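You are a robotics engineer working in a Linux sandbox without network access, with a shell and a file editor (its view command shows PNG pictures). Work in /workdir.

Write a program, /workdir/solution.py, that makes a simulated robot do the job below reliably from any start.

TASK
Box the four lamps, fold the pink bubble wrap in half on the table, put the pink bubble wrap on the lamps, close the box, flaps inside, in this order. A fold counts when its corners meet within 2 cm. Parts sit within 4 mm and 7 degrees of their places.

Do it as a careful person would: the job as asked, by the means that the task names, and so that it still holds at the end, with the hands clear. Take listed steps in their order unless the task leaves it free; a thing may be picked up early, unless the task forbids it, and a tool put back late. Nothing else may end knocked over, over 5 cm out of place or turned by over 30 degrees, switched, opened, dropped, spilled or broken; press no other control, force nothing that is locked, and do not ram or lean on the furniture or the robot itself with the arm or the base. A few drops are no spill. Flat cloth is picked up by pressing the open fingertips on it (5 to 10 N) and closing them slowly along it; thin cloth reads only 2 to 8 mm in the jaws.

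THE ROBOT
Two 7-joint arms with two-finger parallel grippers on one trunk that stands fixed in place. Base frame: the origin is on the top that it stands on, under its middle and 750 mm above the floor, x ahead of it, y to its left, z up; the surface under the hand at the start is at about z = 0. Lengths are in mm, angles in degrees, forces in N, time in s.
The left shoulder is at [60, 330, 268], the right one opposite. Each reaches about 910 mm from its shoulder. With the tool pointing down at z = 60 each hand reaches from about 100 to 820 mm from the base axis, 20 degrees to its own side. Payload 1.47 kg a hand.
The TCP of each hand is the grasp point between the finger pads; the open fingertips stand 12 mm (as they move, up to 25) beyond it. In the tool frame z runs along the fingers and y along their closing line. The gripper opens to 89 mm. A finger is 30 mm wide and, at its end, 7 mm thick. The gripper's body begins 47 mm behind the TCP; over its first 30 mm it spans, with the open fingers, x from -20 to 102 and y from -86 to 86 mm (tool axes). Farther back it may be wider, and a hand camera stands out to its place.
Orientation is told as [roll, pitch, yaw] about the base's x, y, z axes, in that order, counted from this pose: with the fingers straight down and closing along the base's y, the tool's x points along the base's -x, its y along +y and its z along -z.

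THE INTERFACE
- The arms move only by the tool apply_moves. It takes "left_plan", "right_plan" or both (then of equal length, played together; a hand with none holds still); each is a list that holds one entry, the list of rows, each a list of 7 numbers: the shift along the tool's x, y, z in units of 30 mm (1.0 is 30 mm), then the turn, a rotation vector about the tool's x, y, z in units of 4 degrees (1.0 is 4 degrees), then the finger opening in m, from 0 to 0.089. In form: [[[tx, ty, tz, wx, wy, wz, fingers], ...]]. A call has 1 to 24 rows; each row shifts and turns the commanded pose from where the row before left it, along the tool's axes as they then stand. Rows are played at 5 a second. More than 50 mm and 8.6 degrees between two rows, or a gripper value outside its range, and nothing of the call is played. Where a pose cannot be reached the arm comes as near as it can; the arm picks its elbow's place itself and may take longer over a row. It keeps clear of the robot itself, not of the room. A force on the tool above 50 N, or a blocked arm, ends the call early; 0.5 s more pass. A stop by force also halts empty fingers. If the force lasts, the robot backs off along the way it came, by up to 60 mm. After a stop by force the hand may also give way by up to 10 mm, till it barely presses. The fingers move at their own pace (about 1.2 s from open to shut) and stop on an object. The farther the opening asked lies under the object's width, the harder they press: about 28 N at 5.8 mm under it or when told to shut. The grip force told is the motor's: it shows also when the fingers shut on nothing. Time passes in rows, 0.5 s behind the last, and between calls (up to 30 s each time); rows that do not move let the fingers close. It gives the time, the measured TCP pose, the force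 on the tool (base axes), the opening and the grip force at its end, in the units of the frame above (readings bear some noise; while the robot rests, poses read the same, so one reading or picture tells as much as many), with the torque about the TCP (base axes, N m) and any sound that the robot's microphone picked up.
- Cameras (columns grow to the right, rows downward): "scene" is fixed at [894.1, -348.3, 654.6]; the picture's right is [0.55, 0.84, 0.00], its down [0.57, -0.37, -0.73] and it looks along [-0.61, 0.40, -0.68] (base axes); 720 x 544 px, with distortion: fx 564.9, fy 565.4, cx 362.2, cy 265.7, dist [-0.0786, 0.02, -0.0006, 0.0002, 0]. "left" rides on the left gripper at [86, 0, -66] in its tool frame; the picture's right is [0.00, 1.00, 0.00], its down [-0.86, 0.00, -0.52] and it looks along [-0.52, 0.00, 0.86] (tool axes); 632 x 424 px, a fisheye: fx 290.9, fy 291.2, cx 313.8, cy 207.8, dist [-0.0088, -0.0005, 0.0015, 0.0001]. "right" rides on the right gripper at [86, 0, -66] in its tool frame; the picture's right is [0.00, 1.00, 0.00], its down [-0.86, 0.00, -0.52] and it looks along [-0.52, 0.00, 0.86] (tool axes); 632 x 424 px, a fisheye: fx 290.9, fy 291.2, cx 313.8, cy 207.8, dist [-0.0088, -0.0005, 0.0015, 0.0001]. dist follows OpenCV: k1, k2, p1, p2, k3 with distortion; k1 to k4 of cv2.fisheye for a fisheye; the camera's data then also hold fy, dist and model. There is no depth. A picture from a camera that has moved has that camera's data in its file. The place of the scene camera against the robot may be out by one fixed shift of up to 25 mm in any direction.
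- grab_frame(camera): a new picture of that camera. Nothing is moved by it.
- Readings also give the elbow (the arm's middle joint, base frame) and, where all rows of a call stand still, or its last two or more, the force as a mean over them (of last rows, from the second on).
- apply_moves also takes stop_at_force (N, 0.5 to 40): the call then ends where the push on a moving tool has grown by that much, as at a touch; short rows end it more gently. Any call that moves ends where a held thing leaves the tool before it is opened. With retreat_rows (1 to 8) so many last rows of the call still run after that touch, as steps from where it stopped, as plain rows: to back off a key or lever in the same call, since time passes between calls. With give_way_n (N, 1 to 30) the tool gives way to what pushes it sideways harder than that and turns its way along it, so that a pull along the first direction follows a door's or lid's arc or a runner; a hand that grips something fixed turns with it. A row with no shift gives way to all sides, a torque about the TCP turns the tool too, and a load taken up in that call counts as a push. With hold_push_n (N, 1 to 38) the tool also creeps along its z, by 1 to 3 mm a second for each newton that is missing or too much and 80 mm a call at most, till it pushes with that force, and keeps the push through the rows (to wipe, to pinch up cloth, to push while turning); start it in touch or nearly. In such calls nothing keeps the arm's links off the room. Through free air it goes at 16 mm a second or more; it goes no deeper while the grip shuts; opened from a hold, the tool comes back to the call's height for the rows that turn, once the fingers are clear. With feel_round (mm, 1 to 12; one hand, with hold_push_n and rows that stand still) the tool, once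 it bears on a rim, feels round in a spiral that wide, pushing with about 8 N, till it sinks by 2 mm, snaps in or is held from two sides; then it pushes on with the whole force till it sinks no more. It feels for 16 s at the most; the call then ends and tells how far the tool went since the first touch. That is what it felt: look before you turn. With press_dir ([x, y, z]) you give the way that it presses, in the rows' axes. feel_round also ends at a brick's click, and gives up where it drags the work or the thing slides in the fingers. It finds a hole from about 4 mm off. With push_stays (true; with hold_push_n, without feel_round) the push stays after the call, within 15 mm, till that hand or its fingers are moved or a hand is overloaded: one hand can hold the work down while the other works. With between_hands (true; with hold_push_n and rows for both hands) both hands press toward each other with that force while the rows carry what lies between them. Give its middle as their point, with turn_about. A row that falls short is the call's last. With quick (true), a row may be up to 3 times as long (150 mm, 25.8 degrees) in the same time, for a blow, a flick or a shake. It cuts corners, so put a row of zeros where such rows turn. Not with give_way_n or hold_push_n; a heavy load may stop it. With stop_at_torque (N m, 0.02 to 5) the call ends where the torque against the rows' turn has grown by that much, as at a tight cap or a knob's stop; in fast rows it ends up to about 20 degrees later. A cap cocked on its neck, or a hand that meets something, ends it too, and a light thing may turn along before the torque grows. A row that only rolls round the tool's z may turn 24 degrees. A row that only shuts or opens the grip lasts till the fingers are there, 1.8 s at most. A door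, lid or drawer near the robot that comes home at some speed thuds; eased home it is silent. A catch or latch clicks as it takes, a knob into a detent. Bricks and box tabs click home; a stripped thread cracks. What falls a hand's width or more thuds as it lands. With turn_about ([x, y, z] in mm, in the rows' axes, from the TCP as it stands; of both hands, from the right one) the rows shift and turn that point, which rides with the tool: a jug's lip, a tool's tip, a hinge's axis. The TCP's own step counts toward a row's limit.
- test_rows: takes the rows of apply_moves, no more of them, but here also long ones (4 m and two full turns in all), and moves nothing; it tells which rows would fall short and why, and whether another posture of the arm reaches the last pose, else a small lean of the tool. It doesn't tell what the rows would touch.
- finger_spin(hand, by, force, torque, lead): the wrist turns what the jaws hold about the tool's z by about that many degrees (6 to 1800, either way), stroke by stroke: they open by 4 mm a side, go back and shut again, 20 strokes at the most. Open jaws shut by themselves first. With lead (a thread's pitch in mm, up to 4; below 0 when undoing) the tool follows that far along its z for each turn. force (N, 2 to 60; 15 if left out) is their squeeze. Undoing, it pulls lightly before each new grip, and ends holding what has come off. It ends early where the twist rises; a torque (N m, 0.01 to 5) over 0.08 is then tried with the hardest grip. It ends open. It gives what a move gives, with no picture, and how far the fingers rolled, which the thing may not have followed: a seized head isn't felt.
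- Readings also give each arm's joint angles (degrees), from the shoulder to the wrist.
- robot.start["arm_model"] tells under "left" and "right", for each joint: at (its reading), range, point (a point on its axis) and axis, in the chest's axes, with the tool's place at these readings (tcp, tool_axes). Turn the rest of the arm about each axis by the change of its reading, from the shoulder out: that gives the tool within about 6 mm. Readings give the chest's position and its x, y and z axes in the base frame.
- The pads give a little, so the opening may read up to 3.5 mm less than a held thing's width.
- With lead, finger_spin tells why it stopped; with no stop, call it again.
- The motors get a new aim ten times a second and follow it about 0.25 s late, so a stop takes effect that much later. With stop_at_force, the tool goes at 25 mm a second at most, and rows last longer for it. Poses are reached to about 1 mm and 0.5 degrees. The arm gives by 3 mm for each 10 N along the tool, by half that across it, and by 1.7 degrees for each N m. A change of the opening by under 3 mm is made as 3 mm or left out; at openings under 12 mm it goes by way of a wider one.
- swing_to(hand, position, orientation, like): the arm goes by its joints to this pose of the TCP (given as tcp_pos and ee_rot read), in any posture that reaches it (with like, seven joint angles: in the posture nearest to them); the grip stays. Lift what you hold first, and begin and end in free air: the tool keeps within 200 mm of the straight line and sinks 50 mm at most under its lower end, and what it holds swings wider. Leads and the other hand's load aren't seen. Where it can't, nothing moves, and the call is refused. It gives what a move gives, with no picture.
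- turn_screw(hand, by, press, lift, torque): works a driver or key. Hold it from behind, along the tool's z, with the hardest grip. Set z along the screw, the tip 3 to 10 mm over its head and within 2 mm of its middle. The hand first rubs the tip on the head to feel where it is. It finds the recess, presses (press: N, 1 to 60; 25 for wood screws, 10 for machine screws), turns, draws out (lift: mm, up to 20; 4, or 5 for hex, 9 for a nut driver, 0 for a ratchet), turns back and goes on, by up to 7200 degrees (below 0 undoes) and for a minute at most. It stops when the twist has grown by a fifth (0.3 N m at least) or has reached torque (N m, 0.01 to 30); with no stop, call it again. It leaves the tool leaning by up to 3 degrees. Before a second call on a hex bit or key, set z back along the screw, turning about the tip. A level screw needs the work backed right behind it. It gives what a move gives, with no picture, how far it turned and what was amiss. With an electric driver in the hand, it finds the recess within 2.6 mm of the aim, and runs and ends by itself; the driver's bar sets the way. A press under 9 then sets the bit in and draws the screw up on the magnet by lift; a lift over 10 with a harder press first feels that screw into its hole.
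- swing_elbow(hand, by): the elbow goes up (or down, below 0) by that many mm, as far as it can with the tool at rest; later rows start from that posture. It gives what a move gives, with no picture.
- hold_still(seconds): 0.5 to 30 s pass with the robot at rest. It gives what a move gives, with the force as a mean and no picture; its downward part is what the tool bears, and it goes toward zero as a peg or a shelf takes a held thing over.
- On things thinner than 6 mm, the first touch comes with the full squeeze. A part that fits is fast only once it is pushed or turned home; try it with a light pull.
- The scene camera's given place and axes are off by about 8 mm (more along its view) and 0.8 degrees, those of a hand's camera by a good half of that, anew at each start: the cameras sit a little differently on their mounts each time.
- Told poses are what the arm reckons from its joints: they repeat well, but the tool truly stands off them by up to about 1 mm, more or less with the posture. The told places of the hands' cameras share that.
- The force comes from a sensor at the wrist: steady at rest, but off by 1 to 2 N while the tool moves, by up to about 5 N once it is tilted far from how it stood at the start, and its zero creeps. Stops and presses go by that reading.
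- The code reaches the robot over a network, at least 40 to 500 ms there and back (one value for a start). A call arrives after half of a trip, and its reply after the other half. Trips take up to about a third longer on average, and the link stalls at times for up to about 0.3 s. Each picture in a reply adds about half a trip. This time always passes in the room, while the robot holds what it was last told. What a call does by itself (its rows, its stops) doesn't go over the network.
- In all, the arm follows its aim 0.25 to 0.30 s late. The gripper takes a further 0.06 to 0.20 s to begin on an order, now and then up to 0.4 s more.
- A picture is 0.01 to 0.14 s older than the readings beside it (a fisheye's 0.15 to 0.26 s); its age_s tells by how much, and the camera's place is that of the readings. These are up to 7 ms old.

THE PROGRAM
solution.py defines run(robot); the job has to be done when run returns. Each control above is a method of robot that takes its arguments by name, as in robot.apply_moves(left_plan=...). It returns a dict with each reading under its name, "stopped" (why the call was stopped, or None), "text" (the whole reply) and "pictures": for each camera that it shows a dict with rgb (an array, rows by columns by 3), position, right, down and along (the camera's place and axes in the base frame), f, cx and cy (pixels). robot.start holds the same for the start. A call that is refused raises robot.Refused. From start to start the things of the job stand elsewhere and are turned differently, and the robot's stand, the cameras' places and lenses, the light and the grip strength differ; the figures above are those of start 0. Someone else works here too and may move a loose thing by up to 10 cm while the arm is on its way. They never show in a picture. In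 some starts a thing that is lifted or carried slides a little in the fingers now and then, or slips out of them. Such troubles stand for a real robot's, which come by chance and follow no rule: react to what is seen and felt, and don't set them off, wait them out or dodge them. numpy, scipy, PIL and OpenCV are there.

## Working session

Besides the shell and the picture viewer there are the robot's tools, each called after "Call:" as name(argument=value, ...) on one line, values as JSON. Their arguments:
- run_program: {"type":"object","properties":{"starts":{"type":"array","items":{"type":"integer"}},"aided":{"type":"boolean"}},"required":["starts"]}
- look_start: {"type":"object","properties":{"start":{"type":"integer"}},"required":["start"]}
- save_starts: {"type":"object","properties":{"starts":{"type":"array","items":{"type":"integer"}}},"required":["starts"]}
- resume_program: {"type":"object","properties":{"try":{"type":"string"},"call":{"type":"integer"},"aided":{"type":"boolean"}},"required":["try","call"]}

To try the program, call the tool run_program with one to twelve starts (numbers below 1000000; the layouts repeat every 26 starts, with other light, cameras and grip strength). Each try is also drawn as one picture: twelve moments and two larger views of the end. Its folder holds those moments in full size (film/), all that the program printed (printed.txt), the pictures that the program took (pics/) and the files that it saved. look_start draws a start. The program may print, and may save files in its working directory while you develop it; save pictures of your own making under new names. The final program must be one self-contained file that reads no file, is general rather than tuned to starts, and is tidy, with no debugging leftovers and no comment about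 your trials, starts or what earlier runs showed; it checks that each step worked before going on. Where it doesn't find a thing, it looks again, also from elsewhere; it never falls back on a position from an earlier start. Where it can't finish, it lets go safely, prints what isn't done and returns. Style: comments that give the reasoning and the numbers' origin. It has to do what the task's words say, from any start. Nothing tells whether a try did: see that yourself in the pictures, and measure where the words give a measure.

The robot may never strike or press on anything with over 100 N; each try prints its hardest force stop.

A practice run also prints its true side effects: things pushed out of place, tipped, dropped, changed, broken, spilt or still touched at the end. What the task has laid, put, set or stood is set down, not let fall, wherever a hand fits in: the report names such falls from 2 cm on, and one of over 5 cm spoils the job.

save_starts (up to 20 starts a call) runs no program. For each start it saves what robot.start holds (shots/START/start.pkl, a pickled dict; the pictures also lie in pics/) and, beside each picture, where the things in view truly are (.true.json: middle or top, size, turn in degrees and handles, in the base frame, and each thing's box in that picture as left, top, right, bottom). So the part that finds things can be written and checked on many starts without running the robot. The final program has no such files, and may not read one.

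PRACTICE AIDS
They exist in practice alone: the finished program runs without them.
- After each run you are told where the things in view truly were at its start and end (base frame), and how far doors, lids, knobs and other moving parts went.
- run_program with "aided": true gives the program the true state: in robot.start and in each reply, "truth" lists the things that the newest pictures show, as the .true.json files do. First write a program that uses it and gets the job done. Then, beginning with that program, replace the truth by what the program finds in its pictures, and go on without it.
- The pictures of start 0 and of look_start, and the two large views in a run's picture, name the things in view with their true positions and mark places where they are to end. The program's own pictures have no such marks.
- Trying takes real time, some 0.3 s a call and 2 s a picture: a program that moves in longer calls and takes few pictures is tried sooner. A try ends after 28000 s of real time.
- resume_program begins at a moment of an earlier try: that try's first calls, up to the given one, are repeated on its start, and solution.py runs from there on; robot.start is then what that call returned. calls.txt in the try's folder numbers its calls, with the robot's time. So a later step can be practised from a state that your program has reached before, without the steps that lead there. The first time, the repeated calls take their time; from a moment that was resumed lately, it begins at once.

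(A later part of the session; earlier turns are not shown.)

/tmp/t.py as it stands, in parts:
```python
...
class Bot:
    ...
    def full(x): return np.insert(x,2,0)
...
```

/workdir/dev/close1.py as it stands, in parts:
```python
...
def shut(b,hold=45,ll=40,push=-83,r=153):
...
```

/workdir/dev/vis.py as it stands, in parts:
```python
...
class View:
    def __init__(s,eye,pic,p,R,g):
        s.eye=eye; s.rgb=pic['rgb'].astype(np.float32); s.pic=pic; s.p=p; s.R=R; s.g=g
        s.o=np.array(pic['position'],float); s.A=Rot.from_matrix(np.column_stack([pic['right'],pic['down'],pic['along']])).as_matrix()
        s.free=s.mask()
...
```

View /workdir/dev/a.png

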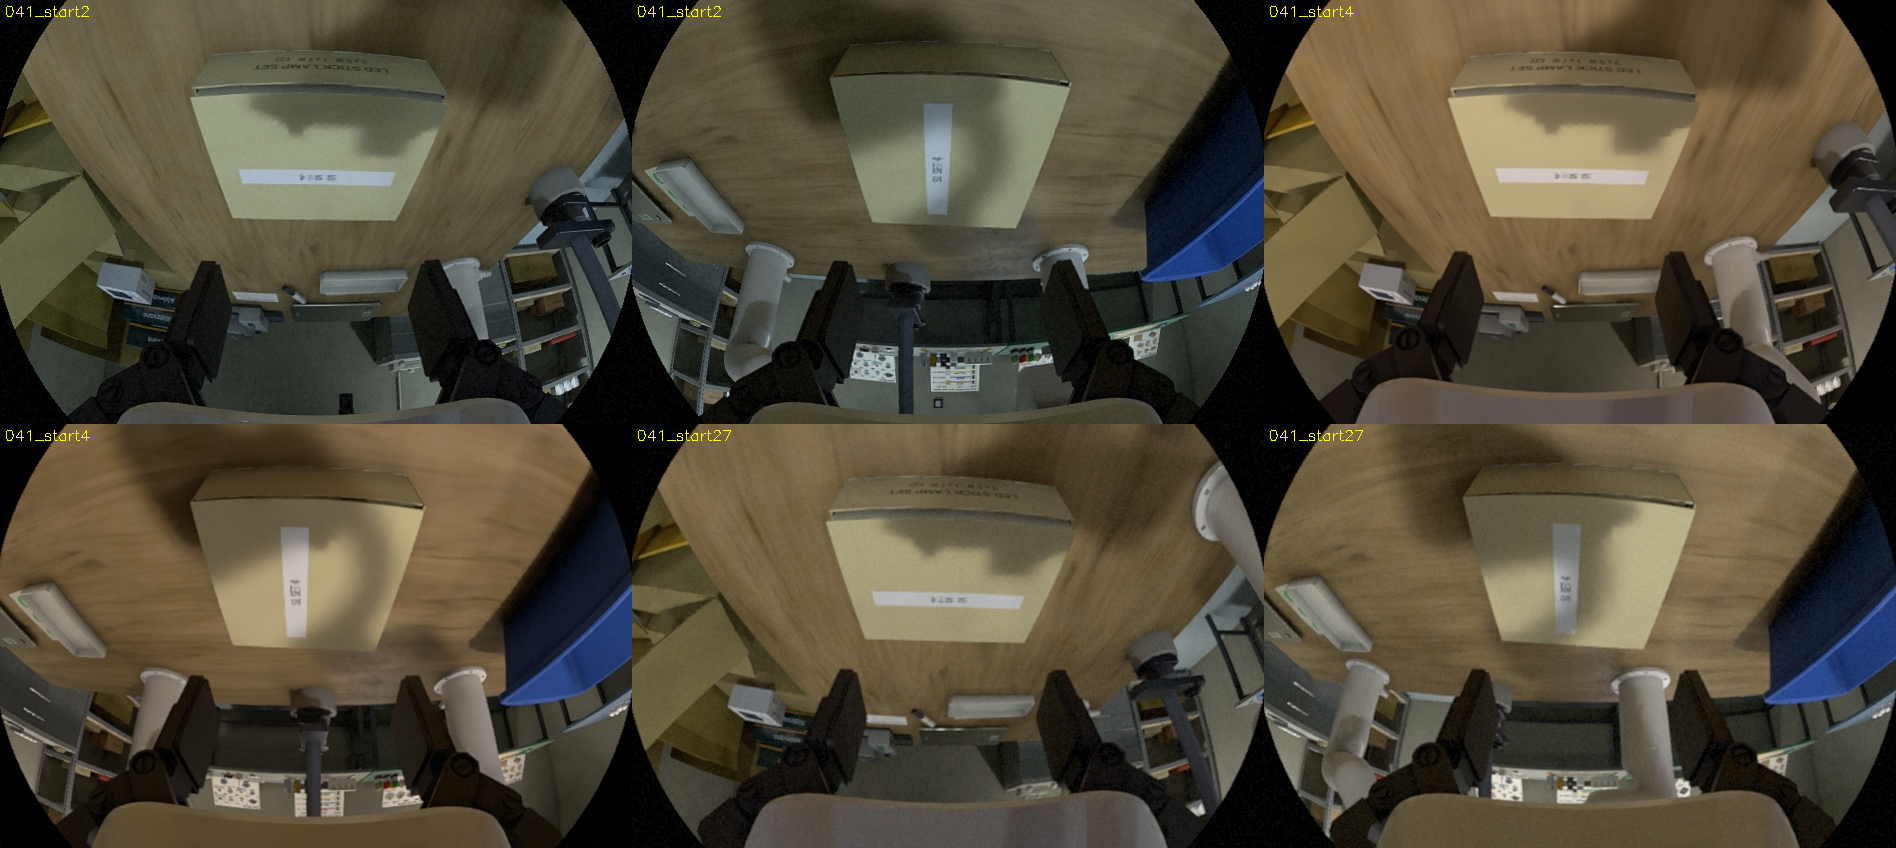

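```bash
mkdir -p /workdir/src; cd /workdir/src; cat > a_geom.py <<'E'
"""Pack four wrapped lamps and a folded sheet of bubble wrap into a mailer box, and close it.

Everything is found with the two hand cameras: a coarse search by colour on a flat chart of the
table, then a fit of the thing's known outline to the edges in the picture. Every step begins
with a look and ends with a check, so a step that went wrong can simply be begun again.
Lengths are in mm, angles in degrees, forces in N.
"""
from collections import namedtuple

import cv2
import numpy as np
from scipy.optimize import least_squares
from scipy.spatial.transform import Rotation

UP = np.array([0., 0., 1.])
FINGERS_DOWN = np.diag([-1., 1., -1.])  # the tool's axes at roll = pitch = yaw = 0
SHOULDER = {'left': np.array([60., 330., 0.]), 'right': np.array([60., -330., 0.])}
OTHER = {'left': 'right', 'right': 'left'}
CAMERA_IN_TOOL = np.array([86., 0., -66.])
OPEN = 89


class Setback(Exception):
    """A step did not work out."""


# ---------------------------------------------------------------- geometry

def sind(angle):
    return np.sin(np.radians(angle))


def cosd(angle):
    return np.cos(np.radians(angle))


def norm(vector):
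    return float(np.linalg.norm(vector))


def unit(vector):
    return np.asarray(vector, float) / norm(vector)


def level(angle):
    """The level unit vector with this heading."""
    return np.array([cosd(angle), sind(angle), 0.])


def heading(vector):
    return float(np.degrees(np.arctan2(vector[1], vector[0])))


def wrapped(angle, period=360):
    return (angle + period / 2) % period - period / 2


def at_height(point, z):
    return np.array([point[0], point[1], z], float)


def apart(a, b):
    """Distance along the table."""
    return norm(np.subtract(a[:2], b[:2]))


def turn(axis, angle):
    return Rotation.from_rotvec(unit(axis) * np.radians(angle)).as_matrix()


def pointing_down(yaw):
    """Fingers down; the camera is then on the side opposite to the heading `yaw`."""
    return turn(UP, yaw) @ FINGERS_DOWN


def leaning(yaw, toward, angle):
    """As pointing_down, with the wrist leant over toward a level direction."""
    return turn(np.cross(UP, toward), angle) @ pointing_down(yaw)


def yaw_and_lean(axes):
    """Undoes leaning(): the yaw, and the lean as a rotation vector."""
    axis = np.cross(-UP, axes[:, 2])
    lean = axis / max(norm(axis), 1e-9) * np.arctan2(norm(axis), -axes[2, 2])
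    return heading(-Rotation.from_rotvec(-lean).apply(axes[:, 0])), lean


def azimuth(hand, point, axes=FINGERS_DOWN):
    """Heading from the shoulder to the wrist, which the arm model puts 247 mm behind the TCP."""
    return heading(point - axes[:, 2] * 247 - SHOULDER[hand])


def easy_yaw(hand, point, yaw):
    """Of two opposite yaws the one with the camera outward, which keeps the last joint in mid range."""
    return yaw if abs(wrapped(yaw - azimuth(hand, point))) >= 90 else yaw + 180


def tip(opening):
    """How far the fingertips stand beyond the TCP: on their 55 mm links, 12 open and 25 shut."""
    return np.sqrt(55 ** 2 - (opening / 2 - 8.9) ** 2) - 30


class Frame:
    """Level axes of a thing on the table, from the (x, y, yaw) that begins its parameters."""

    def __init__(self, pose):
        self.centre, self.yaw = at_height(pose, 0), pose[2]
        self.u, self.v = level(self.yaw), level(self.yaw + 90)

    def at(self, u, v, z):
        u, v, z = (np.asarray(k, float)[..., None] for k in (u, v, z))
        return self.centre + u * self.u + v * self.v + z * UP

    def local(self, point):
        return (point - self.centre) @ self.u, (point - self.centre) @ self.v


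E
cat > b_vision.py <<'E'
# ---------------------------------------------------------------- pictures

def chroma(rgb):
    """(log red/green, log blue/green): shade leaves it alone and a colour cast only shifts it."""
    logs = np.log(np.maximum(rgb, 0) + 2.)
    return np.stack([logs[..., 0] - logs[..., 1], logs[..., 2] - logs[..., 1]], -1)


def nearness(tint, wanted, radius):
    return np.clip(1.5 - np.linalg.norm(tint - wanted, axis=-1) / radius, 0, 1)


class Camera:
    """What is learnt about a hand camera in this run: its colour cast and how it sits on its mount.

    The colours are chromas measured in hand-camera pictures, counted from the table's wood or
    from the box's pale inside. Each colour test gives 0 (no) to 1 (yes).
    """
    PALE_FROM_WOOD = np.array([-.21, .355])

    def __init__(self):
        self.mount = np.zeros(6)  # shift (mm) and turn (degrees) from the told place, in its own axes
        self.wood = np.array([.2, -.47])
        self.pale = self.wood + self.PALE_FROM_WOOD

    def balance(self, view):
        """Takes the commonest woody colour in a wide view of the table for the wood."""
        tints = chroma(cv2.blur(view.rgb, (5, 5)))[20:250:3, 120:510:3].reshape(-1, 2)
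        for radius in (.25, .15, .1, .1):
            near = tints[np.linalg.norm(tints - self.wood, axis=1) < radius]
            if len(near):
                self.wood = np.median(near, 0)
        self.pale = self.wood + self.PALE_FROM_WOOD

    def pink(self, rgb):
        return nearness(chroma(rgb) - self.wood, (.28, .56), .25)

    def not_pink(self, rgb):
        return 1 - self.pink(rgb)

    def blue(self, rgb):
        return np.clip(((chroma(rgb) - self.wood) @ (-1, 1) - 1) / .4, 0, 1)

    def card(self, rgb):
        return nearness(chroma(rgb), self.pale, .17)

    def outer_card(self, rgb):
        return nearness(chroma(rgb) - self.wood, (-.15, .08), .1)

    def film(self, rgb):
        """The lamps' clear wrapping: only 0.11 bluer than the card, so it is counted from that."""
        tint = chroma(rgb) - self.pale
        bluer = tint @ (-.3, 1) / .11
        return np.clip(2 * bluer - .5, 0, 1) * (bluer < 2.5) * (np.abs(tint[..., 0] + .03) < .14)


class View:
    """One picture of a hand camera, with the pose of the hand that took it."""

    def __init__(self, camera, picture, tcp, axes, opening):
        self.camera, self.picture = camera, picture
        self.rgb = picture['rgb'].astype(np.float32)
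        self.smooth = cv2.GaussianBlur(self.rgb, (0, 0), 1.)
        self.told_place = np.array(picture['position'], float)
        self.told_axes = Rotation.from_matrix(np.column_stack([picture[k] for k in ('right', 'down', 'along')]))
        self.free = self._unhidden(tcp, axes, opening)

    @property
    def place(self):
        return self.told_place + self.told_axes.apply(self.camera.mount[:3])

    def project(self, points):
        """Pixels of points in the base frame, by OpenCV's fisheye model."""
        axes = (self.told_axes * Rotation.from_rotvec(np.radians(self.camera.mount[3:]))).as_matrix()
        x, y, z = np.moveaxis((points - self.place) @ axes, -1, 0)
        radius = np.hypot(x, y) + 1e-9
        angle = np.arctan2(radius, z)
        lens = self.picture
        scale = angle * np.polyval([*lens['dist'][::-1], 1], np.minimum(angle, 1.5) ** 2) / radius
        return np.stack([lens['cx'] + lens['f'] * scale * x, lens['cy'] + lens['fy'] * scale * y], -1)

    def _unhidden(self, tcp, axes, opening):
        """The lens's circle (60 degrees round its axis), less the fingers, their links and the body."""
        free = np.zeros(self.rgb.shape[:2], np.uint8)
        cv2.circle(free, (int(self.picture['cx']), int(self.picture['cy'])), int(1.04 * self.picture['f']), 1, -1)
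        gap, end = opening / 2, tip(opening)
        blade = [(gap - 2, end + 1), (gap + 11, end + 1), (gap + 19, end - 30), (gap - 2, end - 45)]
        links = [(gap + 3, end - 30), (gap + 26, end - 30), (95, -47), (gap + 3, -50)]
        for side in (-1, 1):
            for part in (blade, links):
                corners = np.array([(x, side * y, z) for x in (-16, 16) for y, z in part])
                pixels = self.project(tcp + corners @ axes.T).astype(np.int32)
                cv2.fillConvexPoly(free, cv2.convexHull(pixels), 0)
        free[:2] = free[-50:] = 0
        return free

    @staticmethod
    def sample(image, pixels):
        """The image at any array of pixels; cv2.remap wants them as a picture of limited size."""
        flat = pixels.reshape(-1, 2).astype(np.float32)
        rows = np.pad(flat, ((0, -len(flat) % 1024), (0, 0))).reshape(-1, 1024, 2)
        values = cv2.remap(image, rows, None, cv2.INTER_LINEAR).reshape(-1, *image.shape[2:])
        return values[:len(flat)].reshape(*pixels.shape[:-1], *image.shape[2:])

    def chart(self, points, colour):
        """For each point +1 if it shows in this colour, -1 if in another, 0 if it is hidden."""
        pixels = self.project(points)
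        score = colour(self.camera, self.sample(self.smooth, pixels))
        return ((2 * score - 1) * (self.sample(self.free, pixels) > 0)).astype(np.float32)

    def share(self, points, colour):
        """Which part of the points that can be seen shows in this colour."""
        chart = self.chart(points, colour)
        return (chart > 0).sum() / max(1, (chart != 0).sum())

    def edges(self, outline, colour, reach):
        """Looks across an outline, up to `reach` pixels either way, for where the colour ends."""
        points, along, outward = outline
        pixels = self.project(points)
        tangent = self.project(points + along) - pixels
        tangent /= np.linalg.norm(tangent, axis=1, keepdims=True) + 1e-9
        normal = tangent[:, ::-1] * (-1, 1)
        normal *= np.sign(((self.project(points + outward) - pixels) * normal).sum(1, keepdims=True))
        steps = np.arange(-reach - 4, reach + 4.1, .5)
        lines = pixels[:, None] + normal[:, None] * steps[None, :, None]
        profile = np.mean([self.sample(self.rgb, lines + tangent[:, None] * k) for k in (-1.5, -.5, .5, 1.5)], 0)
        free = self.sample(self.free, lines) > 0
        # The best step in the colour's score, over 3.5 pixels on either side, the nearer the better.
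        sums = np.pad(np.cumsum(colour(self.camera, profile), 1), ((0, 0), (1, 0)))
        i, row = np.arange(8, len(steps) - 8), np.arange(len(points))
        drop = (sums[:, i - 1] - sums[:, i - 8] - sums[:, i + 9] + sums[:, i + 2]) / 7
        drop *= free[:, i - 8] & free[:, i] & free[:, i + 8]
        best = np.argmax(drop - .2 * np.abs(steps[i]) / reach, 1)
        found, index = drop[row, best] > .45, i[best]
        # The score is not linear in the pixel values, so the edge itself is put where the raw
        # colours are mixed half and half.
        for _ in range(2):
            index = np.clip(index, 8, len(steps) - 9)
            window = profile[row[:, None], index[:, None] + np.arange(-8, 9)]
            inner, outer = window[:, :4].mean(1, keepdims=True), window[:, -4:].mean(1, keepdims=True)
            mix = ((window[:, 4:13] - outer) * (inner - outer)).sum(2) / (((inner - outer) ** 2).sum(2) + 1)
            offset = steps[index] + (np.clip(mix, -.2, 1.2).sum(1) - 4.5) / 2
            index = np.round((offset - steps[0]) * 2).astype(int)
        visible = free[:, len(steps) // 2 - 8] & free[:, len(steps) // 2 + 8]
        return Edges(found, visible, pixels + normal * offset[:, None], normal)


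Edges = namedtuple('Edges', 'found visible pixels normal')


# ---------------------------------------------------------------- shapes
# A shape has parameters that begin with (x, y, yaw), with `spread`, how far each may stray from
# a guess; an outline for the fine fit; and a template, at one height, for the coarse search.
# The sizes were measured by fitting these outlines to calibrated pictures.

def trace(*lines):
    """Points, directions and outward directions along lines given as (from, to, outward, count)."""
    points, along, outward = [], [], []
    for start, end, out, count in lines:
        points.append(start + (end - start) * ((np.arange(count) + .5) / count)[:, None])
        along += [unit(end - start)] * count
        outward += [out] * count
    return np.vstack(points), np.array(along), np.array(outward)


def rectangle(u, v, half_u, half_v, rim):
    """Template: +1 inside, -1 in a rim round it."""
    return 2. * ((abs(u) < half_u) & (abs(v) < half_v)) - ((abs(u) < half_u + rim) & (abs(v) < half_v + rim))


class Box(Frame):
    """The mailer box, 200 x 182 x 60: u runs along the lid's hinge, v from the front wall to it.

    Parameters: x, y, yaw and the angles of the lid, the -u flap and the +u flap (0 is shut).
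    """
    colour, height, period, span = Camera.card, 60, 360, 320
    rest, spread, slack = (182, 180, 152), (20, 20, 5, 4, 4, 4), 1.2
    INSIDE = 98  # from the middle to the inner face of a side wall

    def on_lid(self, angle, u, r):
        """The point r from the hinge; the tuck's crease is at r = 176."""
        return self.at(u, 91 - r * cosd(angle), 62 + r * sind(angle))

    def on_flap(self, side, angle, v, r):
        return self.at(side * (100 - r * cosd(angle)), v, 58 + r * sind(angle))

    def covers(self, point, margin):
        return bool(self.footprint(*self.local(point), margin))

    @staticmethod
    def footprint(u, v, margin):
        body_and_lid = (abs(u) < 100 + margin) & (v > -91 - margin) & (v < 275 + margin)
        return body_and_lid | (u > -176 - margin) & (u < 167 + margin) & (abs(v - 3) < 85 + margin)

    @classmethod
    def template(cls, u, v):
        """The inside counts for nothing, since it may be filled."""
        return 2. * cls.footprint(u, v, 0) - cls.footprint(u, v, 25) - ((abs(u) < 95) & (abs(v) < 86))

    @classmethod
    def outline(cls, pose, eye):
        box = cls(pose)
        lines = [(box.at(-95, -91, 60), box.at(95, -91, 60), -box.v, 20)]
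        for side, angle in ((-1, pose[4]), (1, pose[5])):
            lines.append((box.on_lid(pose[3], side * 99.7, 8), box.on_lid(pose[3], side * 99.7, 170), side * box.u, 16))
            if angle > 90:
                # A flap that is folded out: its ends, its free edge and the sides of its slot.
                for v0, r0, v1, r1, out, count in (
                        (-82, 8, -82, 72, -box.v, 10), (87.2, 12, 87.2, 72, box.v, 10),
                        (-77, 76, 82, 76, side * box.u, 16),
                        (-35, 42.8, 42, 42.8, side * box.u, 8), (-35, 53.9, 42, 53.9, -side * box.u, 8)):
                    lines.append((box.on_flap(side, angle, v0, r0), box.on_flap(side, angle, v1, r1), out, count))
        return trace(*lines)


class Bin(Frame):
    """The blue bin: its rim is 395 x 261 and 130 high, its foot 40 smaller all round."""
    colour, height, period, span = Camera.blue, 128, 180, 260
    rest, spread, slack = (), (20, 20, 5), 3

    def clearance(self, point):
        """How far a point on the box's side of the bin is from the rim."""
        return abs(self.local(point)[1]) - 130

    @staticmethod
    def template(u, v):
        return rectangle(u, v, 197, 130, 25) - ((abs(u) < 170) & (abs(v) < 105))

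    @classmethod
    def outline(cls, pose, eye):
        frame, lines = cls(pose), []
        for side in (-1, 1):
            for out, along, half in ((side * frame.v, frame.u * 150, 130.5), (side * frame.u, frame.v * 85, 197.5)):
                rim, foot = frame.centre + out * half + UP * 128, frame.centre + out * (half - 40)
                edge = max(rim, foot, key=lambda p: (p - eye) @ out / (eye - p)[2])
                lines.append((edge - along, edge + along, out, 16))
        return trace(*lines)


class FlatWrap(Frame):
    """The pink sheet lying open: 165 along u, 310 along v."""
    colour, height, period, span = Camera.pink, 3, 180, 200
    rest, spread, slack = (), (30, 30, 10), 1.5

    @staticmethod
    def template(u, v):
        return rectangle(u, v, 82, 155, 20)

    @classmethod
    def outline(cls, pose, eye):
        sheet = cls(pose)
        return trace(*[(sheet.at(s * 82.3, -148, 3), sheet.at(s * 82.3, 148, 3), s * sheet.u, 30) for s in (-1, 1)],
                     *[(sheet.at(-76, s * 154.8, 3), sheet.at(76, s * 154.8, 3), s * sheet.v, 18) for s in (-1, 1)])


class FoldedWrap(Frame):
    """The sheet folded in half: the free edges lie at -v, and at +v the fold stands as a 45 mm loop.

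    Parameters: the middle of the fold, its yaw, the sheet's width at the free edges, and its
    length at the -u and at the +u side.
    """
    colour, height, period, span = Camera.pink, 15, 360, 200
    rest, spread, slack = (170, 148, 148), (30, 30, 10, 15, 20, 20), 4

    @staticmethod
    def template(u, v):
        return rectangle(u, v + 74, 86, 76, 20)

    @classmethod
    def outline(cls, pose, eye):
        sheet, half = cls(pose), pose[3] / 2
        slant = (pose[5] - pose[4]) * 70 / 165
        length = (pose[4] + pose[5]) / 2
        return trace((sheet.at(-70, 0, 26), sheet.at(70, 0, 26), sheet.v, 20),
                     (sheet.at(-70, slant - length, 5), sheet.at(70, -slant - length, 5), -sheet.v, 20),
                     *[(sheet.at(s * half, -120, 6), sheet.at(s * half, -70, 14), s * sheet.u, 12) for s in (-1, 1)])


class Lamp(Frame):
    """A wrapped lamp, lying along u: an oval bar 42 high that tapers to an edge at each end.

    Parameters: x, y, yaw, length and width as they show, and the height of its axis.
    """
    colour, height, period, span = Camera.film, 22, 180, 110
    rest, spread, slack = (152, 41, 20), (20, 20, 10, 20, 10, .01), 4
    BULGE = 5.6  # the jaws meet the highest bubbles, which stand this much beyond the mean outline

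    @staticmethod
    def template(u, v):
        return rectangle(u, v, 70, 20, 14) * (abs(u) < 70)

    @classmethod
    def outline(cls, pose, eye):
        lamp, lines = cls(pose), []
        half, wide, z = pose[3] / 2, pose[4] / 2, pose[5]
        for side in (-1, 1):
            # Where the line of sight grazes the oval.
            out = unit(np.cross(lamp.u, lamp.at(0, side * wide, z) - eye))
            out *= np.sign(out @ lamp.v * side)
            v, rise = np.array([wide ** 2 * (out @ lamp.v), 18 ** 2 * out[2]]) / np.hypot(wide * (out @ lamp.v), 18 * out[2])
            lines.append((lamp.at(18 - half, v, z + rise), lamp.at(half - 18, v, z + rise), out, 16))
            lines.append((lamp.at(side * half, -wide / 2, z + 2), lamp.at(side * half, wide / 2, z + 2), side * lamp.u, 7))
        return trace(*lines)


# ---------------------------------------------------------------- finding things

def fit(shape, views, guess, reaches=(12, 4, 3), with_mount=False):
    """Fits a shape to the edges in some views of one camera, and if asked that camera's mount too.

    Gives the parameters and their support: the part of the visible outline that met an edge.
    That is taken apart for the edges along u and along v, since either kind alone lets it slide.
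    """
    camera, size = views[0].camera, len(guess)
    prior, spread = np.array(guess, float), np.array(shape.spread, float)
    now = prior
    if with_mount:
        # A hand camera is told to be off by about 4 mm and 0.5 degrees.
        prior, now = np.r_[prior, np.zeros(6)], np.r_[prior, camera.mount]
        spread = np.r_[spread, 4, 4, 4, .5, .5, .5]

    def misses(values):
        if with_mount:
            camera.mount = values[size:]
        return np.concatenate([
            ((view.project(shape.outline(values, view.place)[0]) - seen.pixels) * seen.normal).sum(1)
            for view, seen in zip(views, edges)])

    for reach in reaches:
        edges = [view.edges(shape.outline(now, view.place), shape.colour, reach) for view in views]
        found = np.concatenate([seen.found for seen in edges])
        for step in range(5):
            # Gauss-Newton, with weights that shut out false edges more and more.
            miss = misses(now)
            slope = np.stack([(misses(now + nudge) - miss) / .05 for nudge in np.eye(len(now)) * .05], 1)
            weight = found / (1 + (miss / max(.6 * shape.slack, reach / 2 ** step)) ** 2) ** 2
            now = now - np.linalg.solve(slope.T @ (slope * weight[:, None]) + np.diag(spread ** -2),
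                                        slope.T @ (weight * miss) + (now - prior) / spread ** 2)
    met = found & (np.abs(misses(now)) < shape.slack)
    visible = np.concatenate([seen.visible for seen in edges])
    along_u = np.tile(np.abs(shape.outline(now, views[0].place)[1] @ level(now[2])) > .7, len(views))
    support = min((met & visible & kind).sum() / max(8, (visible & kind).sum()) for kind in (along_u, ~along_u))
    return now[:size], support


def candidates(shape, view, count, apart_by=40):
    """The best places for a shape's template on a chart of the table, at 4 mm and 4 degrees."""
    grid = np.stack([*np.meshgrid(np.arange(60., 800, 4), np.arange(-860., 640, 4), indexing='ij'),
                     np.full((185, 375), float(shape.height))], -1)
    chart = view.chart(grid, shape.colour)
    x, y = np.meshgrid(*[np.arange(-(shape.span // 4), shape.span // 4 + 1) * 4.] * 2, indexing='ij')
    best, best_yaw = np.full(chart.shape, -1.), np.zeros(chart.shape)
    for yaw in np.arange(-shape.period / 2, shape.period / 2, 4):
        kernel = shape.template(x * cosd(yaw) + y * sind(yaw), y * cosd(yaw) - x * sind(yaw))
        kernel = kernel / np.where(kernel > 0, kernel[kernel > 0].sum(), -kernel[kernel < 0].sum()) / 2
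        score = cv2.filter2D(chart, -1, kernel.astype(np.float32), borderType=cv2.BORDER_CONSTANT)
        best_yaw[score > best] = yaw
        best = np.maximum(best, score)
    for _ in range(count):
        peak = np.unravel_index(best.argmax(), best.shape)
        if best[peak] < .3:
            return
        yield np.array([*grid[peak][:2], best_yaw[peak], *shape.rest])
        best[np.linalg.norm(grid - grid[peak], axis=-1) < apart_by] = -1


def locate(shape, view, guess=None):
    """The shape's parameters, or None: where it was last seen if it is still there, else anywhere."""
    if guess is not None:
        pose, support = fit(shape, [view], guess)
        if support > .6:
            return pose
    fits = [fit(shape, [view], pose) for pose in candidates(shape, view, 4)]
    pose, support = max(fits, key=lambda result: result[1], default=(None, 0))
    return pose if support > .5 else None


def find_lamps(view):
    """Every clear bar of a lamp's size (they show 131 to 168 long and 34 to 47 wide) on the table."""
    lamps = []
    for guess in candidates(Lamp, view, 12, apart_by=30):
        pose, support = fit(Lamp, [view], guess, reaches=(22, 8, 5))
        if support > .6 and 115 < pose[3] < 182 and 27 < pose[4] < 54 and all(apart(pose, p) > 25 for p in lamps):
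            lamps.append(pose)
    return lamps


def learn_card(view, pose):
    """Takes the card's colour from the open lid, where the picture shows it."""
    u, r = np.meshgrid(np.arange(-80, 81, 10), np.arange(15, 120, 10))
    points = Box(pose).on_lid(pose[3], u, r)
    pixels = view.project(points[view.chart(points, Camera.card) > 0])
    if len(pixels) > 30:
        view.camera.pale = np.median(chroma(view.sample(view.smooth, pixels)), 0)


def lamp_columns(view, box):
    """For each mm across the box's inside, how much of its middle 100 mm along v is lamp."""
    u, v = np.meshgrid(np.arange(-Box.INSIDE, Box.INSIDE + 1), np.arange(-50, 51, 2))
    return (view.chart(box.at(u, v, 28), Camera.film) > 0).mean(0)


E
cat > c_arms.py <<'E'
# ---------------------------------------------------------------- moving

# A waypoint. What is None stays as it was; `rows` is the least number of rows (0.2 s each).
To = namedtuple('To', 'place axes opening rows', defaults=(None, None, None, 1))


class Arms:
    """Turns waypoints in the base frame into the robot's rows, and keeps the latest readings."""
    # Beside the work, out of the other hand's way and of its pictures.
    PARKED = {'left': np.array([250., 590., 320.]), 'right': np.array([330., -480., 300.])}
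    # A swing may sink 50 mm; from here the fingertips still clear the bin (130), the highest thing.
    SWING_HEIGHT = 210

    def __init__(self, robot):
        self.robot, self.reading = robot, robot.start
        self.models, self.chest = robot.start['arm_model'], np.array(robot.start['chest position'], float)
        self.cameras = {hand: Camera() for hand in SHOULDER}
        self.place, self.axes = {}, {}  # as last commanded
        self.opening = {hand: OPEN for hand in SHOULDER}
        for hand in SHOULDER:
            self._adopt(hand)

    def tcp(self, hand):
        return np.array(self.reading[hand + '_tcp_pos'], float)

    def tool_axes(self, hand):
        return Rotation.from_euler('xyz', self.reading[hand + '_ee_rot'], degrees=True).as_matrix() @ FINGERS_DOWN

    def width(self, hand):
        return self.reading[hand + '_grip_width']

    def squeeze(self, hand):
        return self.reading[hand + '_grasp_force']

    def _adopt(self, hand):
        self.place[hand], self.axes[hand] = self.tcp(hand), self.tool_axes(hand)

    def _call(self, control, **arguments):
        try:
            reply = getattr(self.robot, control)(**arguments)
        except self.robot.Refused as refusal:
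            raise Setback(f'{control} was refused: {refusal}') from None
        if 'left_tcp_pos' in reply:
            self.reading = reply
        return reply

    def wait(self, seconds):
        self._call('hold_still', seconds=seconds)

    def look(self, hand):
        """A picture lags its readings by up to 0.26 s, so the hand rests first."""
        self.wait(.5)
        picture = self._call('grab_frame', camera=hand)['pictures'][hand]
        return View(self.cameras[hand], picture, self.tcp(hand), self.tool_axes(hand), self.width(hand))

    def poses(self, hand, way, step=45, turn_step=8):
        """One (place, axes, opening) a row. The yaw goes the way round that the last joint allows."""
        place, axes, opening = self.place[hand], self.axes[hand], self.opening[hand]
        yaw, lean = yaw_and_lean(axes)
        last_joint = self.reading[hand + '_joint angles'][6]
        wound = azimuth(hand, place, axes) + 180 + (last_joint if hand == 'left' else -last_joint)
        yaw = wound + wrapped(yaw - wound)
        poses = []
        for to in way:
            new_place = place if to.place is None else np.asarray(to.place, float)
            new_opening = opening if to.opening is None else to.opening
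            new_yaw, new_lean = yaw, lean
            if to.axes is not None:
                new_yaw, new_lean = yaw_and_lean(to.axes)
                facing = azimuth(hand, new_place, to.axes)
                new_yaw = facing + (new_yaw - facing) % 360
            angle = abs(new_yaw - yaw) + np.degrees(norm(new_lean - lean))
            count = max(to.rows, int(np.ceil(max(norm(new_place - place) / step, angle / turn_step) - 1e-6)))
            for k in np.arange(1, count + 1) / count:
                tilt = Rotation.from_rotvec(lean + (new_lean - lean) * k).as_matrix()
                poses.append((place + (new_place - place) * k, tilt @ pointing_down(yaw + (new_yaw - yaw) * k),
                              opening + (new_opening - opening) * k))
            place, opening, yaw, lean = new_place, new_opening, new_yaw, new_lean
        return poses

    def _rows(self, hand, poses):
        place, axes, rows = self.place[hand], self.axes[hand], []
        for new_place, new_axes, opening in poses:
            spin = Rotation.from_matrix(axes.T @ new_axes).as_rotvec(degrees=True)
            row = *(axes.T @ (new_place - place) / 30), *(spin / 4), np.clip(opening, 0, OPEN) / 1000
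            rows.append([float(number) for number in row])
            place, axes = new_place, new_axes
        return rows

    def play(self, plans, **options):
        """Plays equally long lists of poses, one for each hand. True if an asked-for touch ended it."""
        for first in range(0, len(next(iter(plans.values()))), 24):
            parts = {hand: poses[first:first + 24] for hand, poses in plans.items()}
            rows = {hand + '_plan': [self._rows(hand, poses)] for hand, poses in parts.items()}
            stopped = self._call('apply_moves', **rows, **options)['stopped']
            short = False
            for hand, poses in parts.items():
                self.place[hand], self.axes[hand], self.opening[hand] = poses[-1]
                missed = norm(self.tcp(hand) - self.place[hand]) > 12
                if stopped or missed or 'hold_push_n' in options:
                    self._adopt(hand)
                short |= missed and 'hold_push_n' not in options
            if stopped and 'as was asked' in stopped:
                return True
            if stopped or short:
                raise Setback(stopped or 'a hand fell short of its aim')
        return False

    def go(self, hand, *way, step=45, turn_step=8, **options):
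        return self.play({hand: self.poses(hand, way, step, turn_step)}, **options)

    def grip(self, hand, opening):
        self.go(hand, To(opening=opening))

    def shift(self, hand, by, **options):
        return self.go(hand, To(self.place[hand] + by), **options)

    def rise(self, hand, z):
        if self.place[hand][2] < z - 1:
            self.go(hand, To(at_height(self.place[hand], z)))

    def _posture(self, hand, place, axes):
        """Joint angles for a pose with the elbow straight up (third joint at 0), far from all limits."""
        model = self.models[hand]

        def error(free):
            spin, shift = np.eye(3), np.zeros(3)
            for rest, point, axis, angle in zip(model['at'], model['point'], model['axis'], np.insert(free, 2, 0)):
                joint = turn(axis, angle - rest)
                spin, shift = spin @ joint, shift + spin @ (point - joint @ point)
            twist = Rotation.from_matrix(spin @ np.transpose(model['tool_axes']) @ axes.T).as_rotvec()
            return np.r_[spin @ model['tcp'] + shift + self.chest - place, 200 * twist]

        sign, facing = (1 if hand == 'right' else -1), azimuth(hand, place, axes)
        low, high = np.delete(model['range'], 2, 0).T
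        seed = [sign * facing, 0, 115, 0, 65, sign * (180 - (yaw_and_lean(axes)[0] - facing) % 360)]
        best = least_squares(error, np.clip(seed, low + 1, high - 1), bounds=(low, high), max_nfev=60)
        return np.insert(best.x, 2, 0)

    def swing(self, hand, place, axes):
        """To a pose in free air by the joints, which also undoes any drift of the elbow."""
        self.rise(hand, self.SWING_HEIGHT)
        place = np.asarray(place, float)
        angles = Rotation.from_matrix(axes @ FINGERS_DOWN).as_euler('xyz', degrees=True)
        reply = self._call('swing_to', hand=hand, position=place.tolist(), orientation=angles.tolist(),
                           like=self._posture(hand, place, axes).tolist())
        self.place[hand], self.axes[hand] = place, axes
        if reply['stopped'] or norm(self.tcp(hand) - place) > 12:
            self._adopt(hand)
            raise Setback(reply['stopped'] or 'a swing fell short of its aim')

    def park(self, hand):
        spot = self.PARKED[hand]
        if norm(self.place[hand] - spot) > 5:
            self.swing(hand, spot, pointing_down(azimuth(hand, spot) + 180))

    def view(self, hand, target, distance, bearing=None, tilt=0):
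        """Looks at a point along a bearing (if none: back toward the shoulder), `tilt` off the vertical.

        The camera looks 31 degrees off the fingers. Leaning the hand by 21 of them puts the
        target a little above the picture's middle, clear of the fingers.
        """
        if bearing is None:
            bearing = heading(SHOULDER[hand] - target)
        axes = leaning(bearing, -level(bearing), tilt - 21)
        sight = level(bearing) * sind(tilt) - UP * cosd(tilt)
        self.swing(hand, target - sight * distance - axes @ CAMERA_IN_TOOL, axes)
        return self.look(hand)


E
```

```text
(no output)
```

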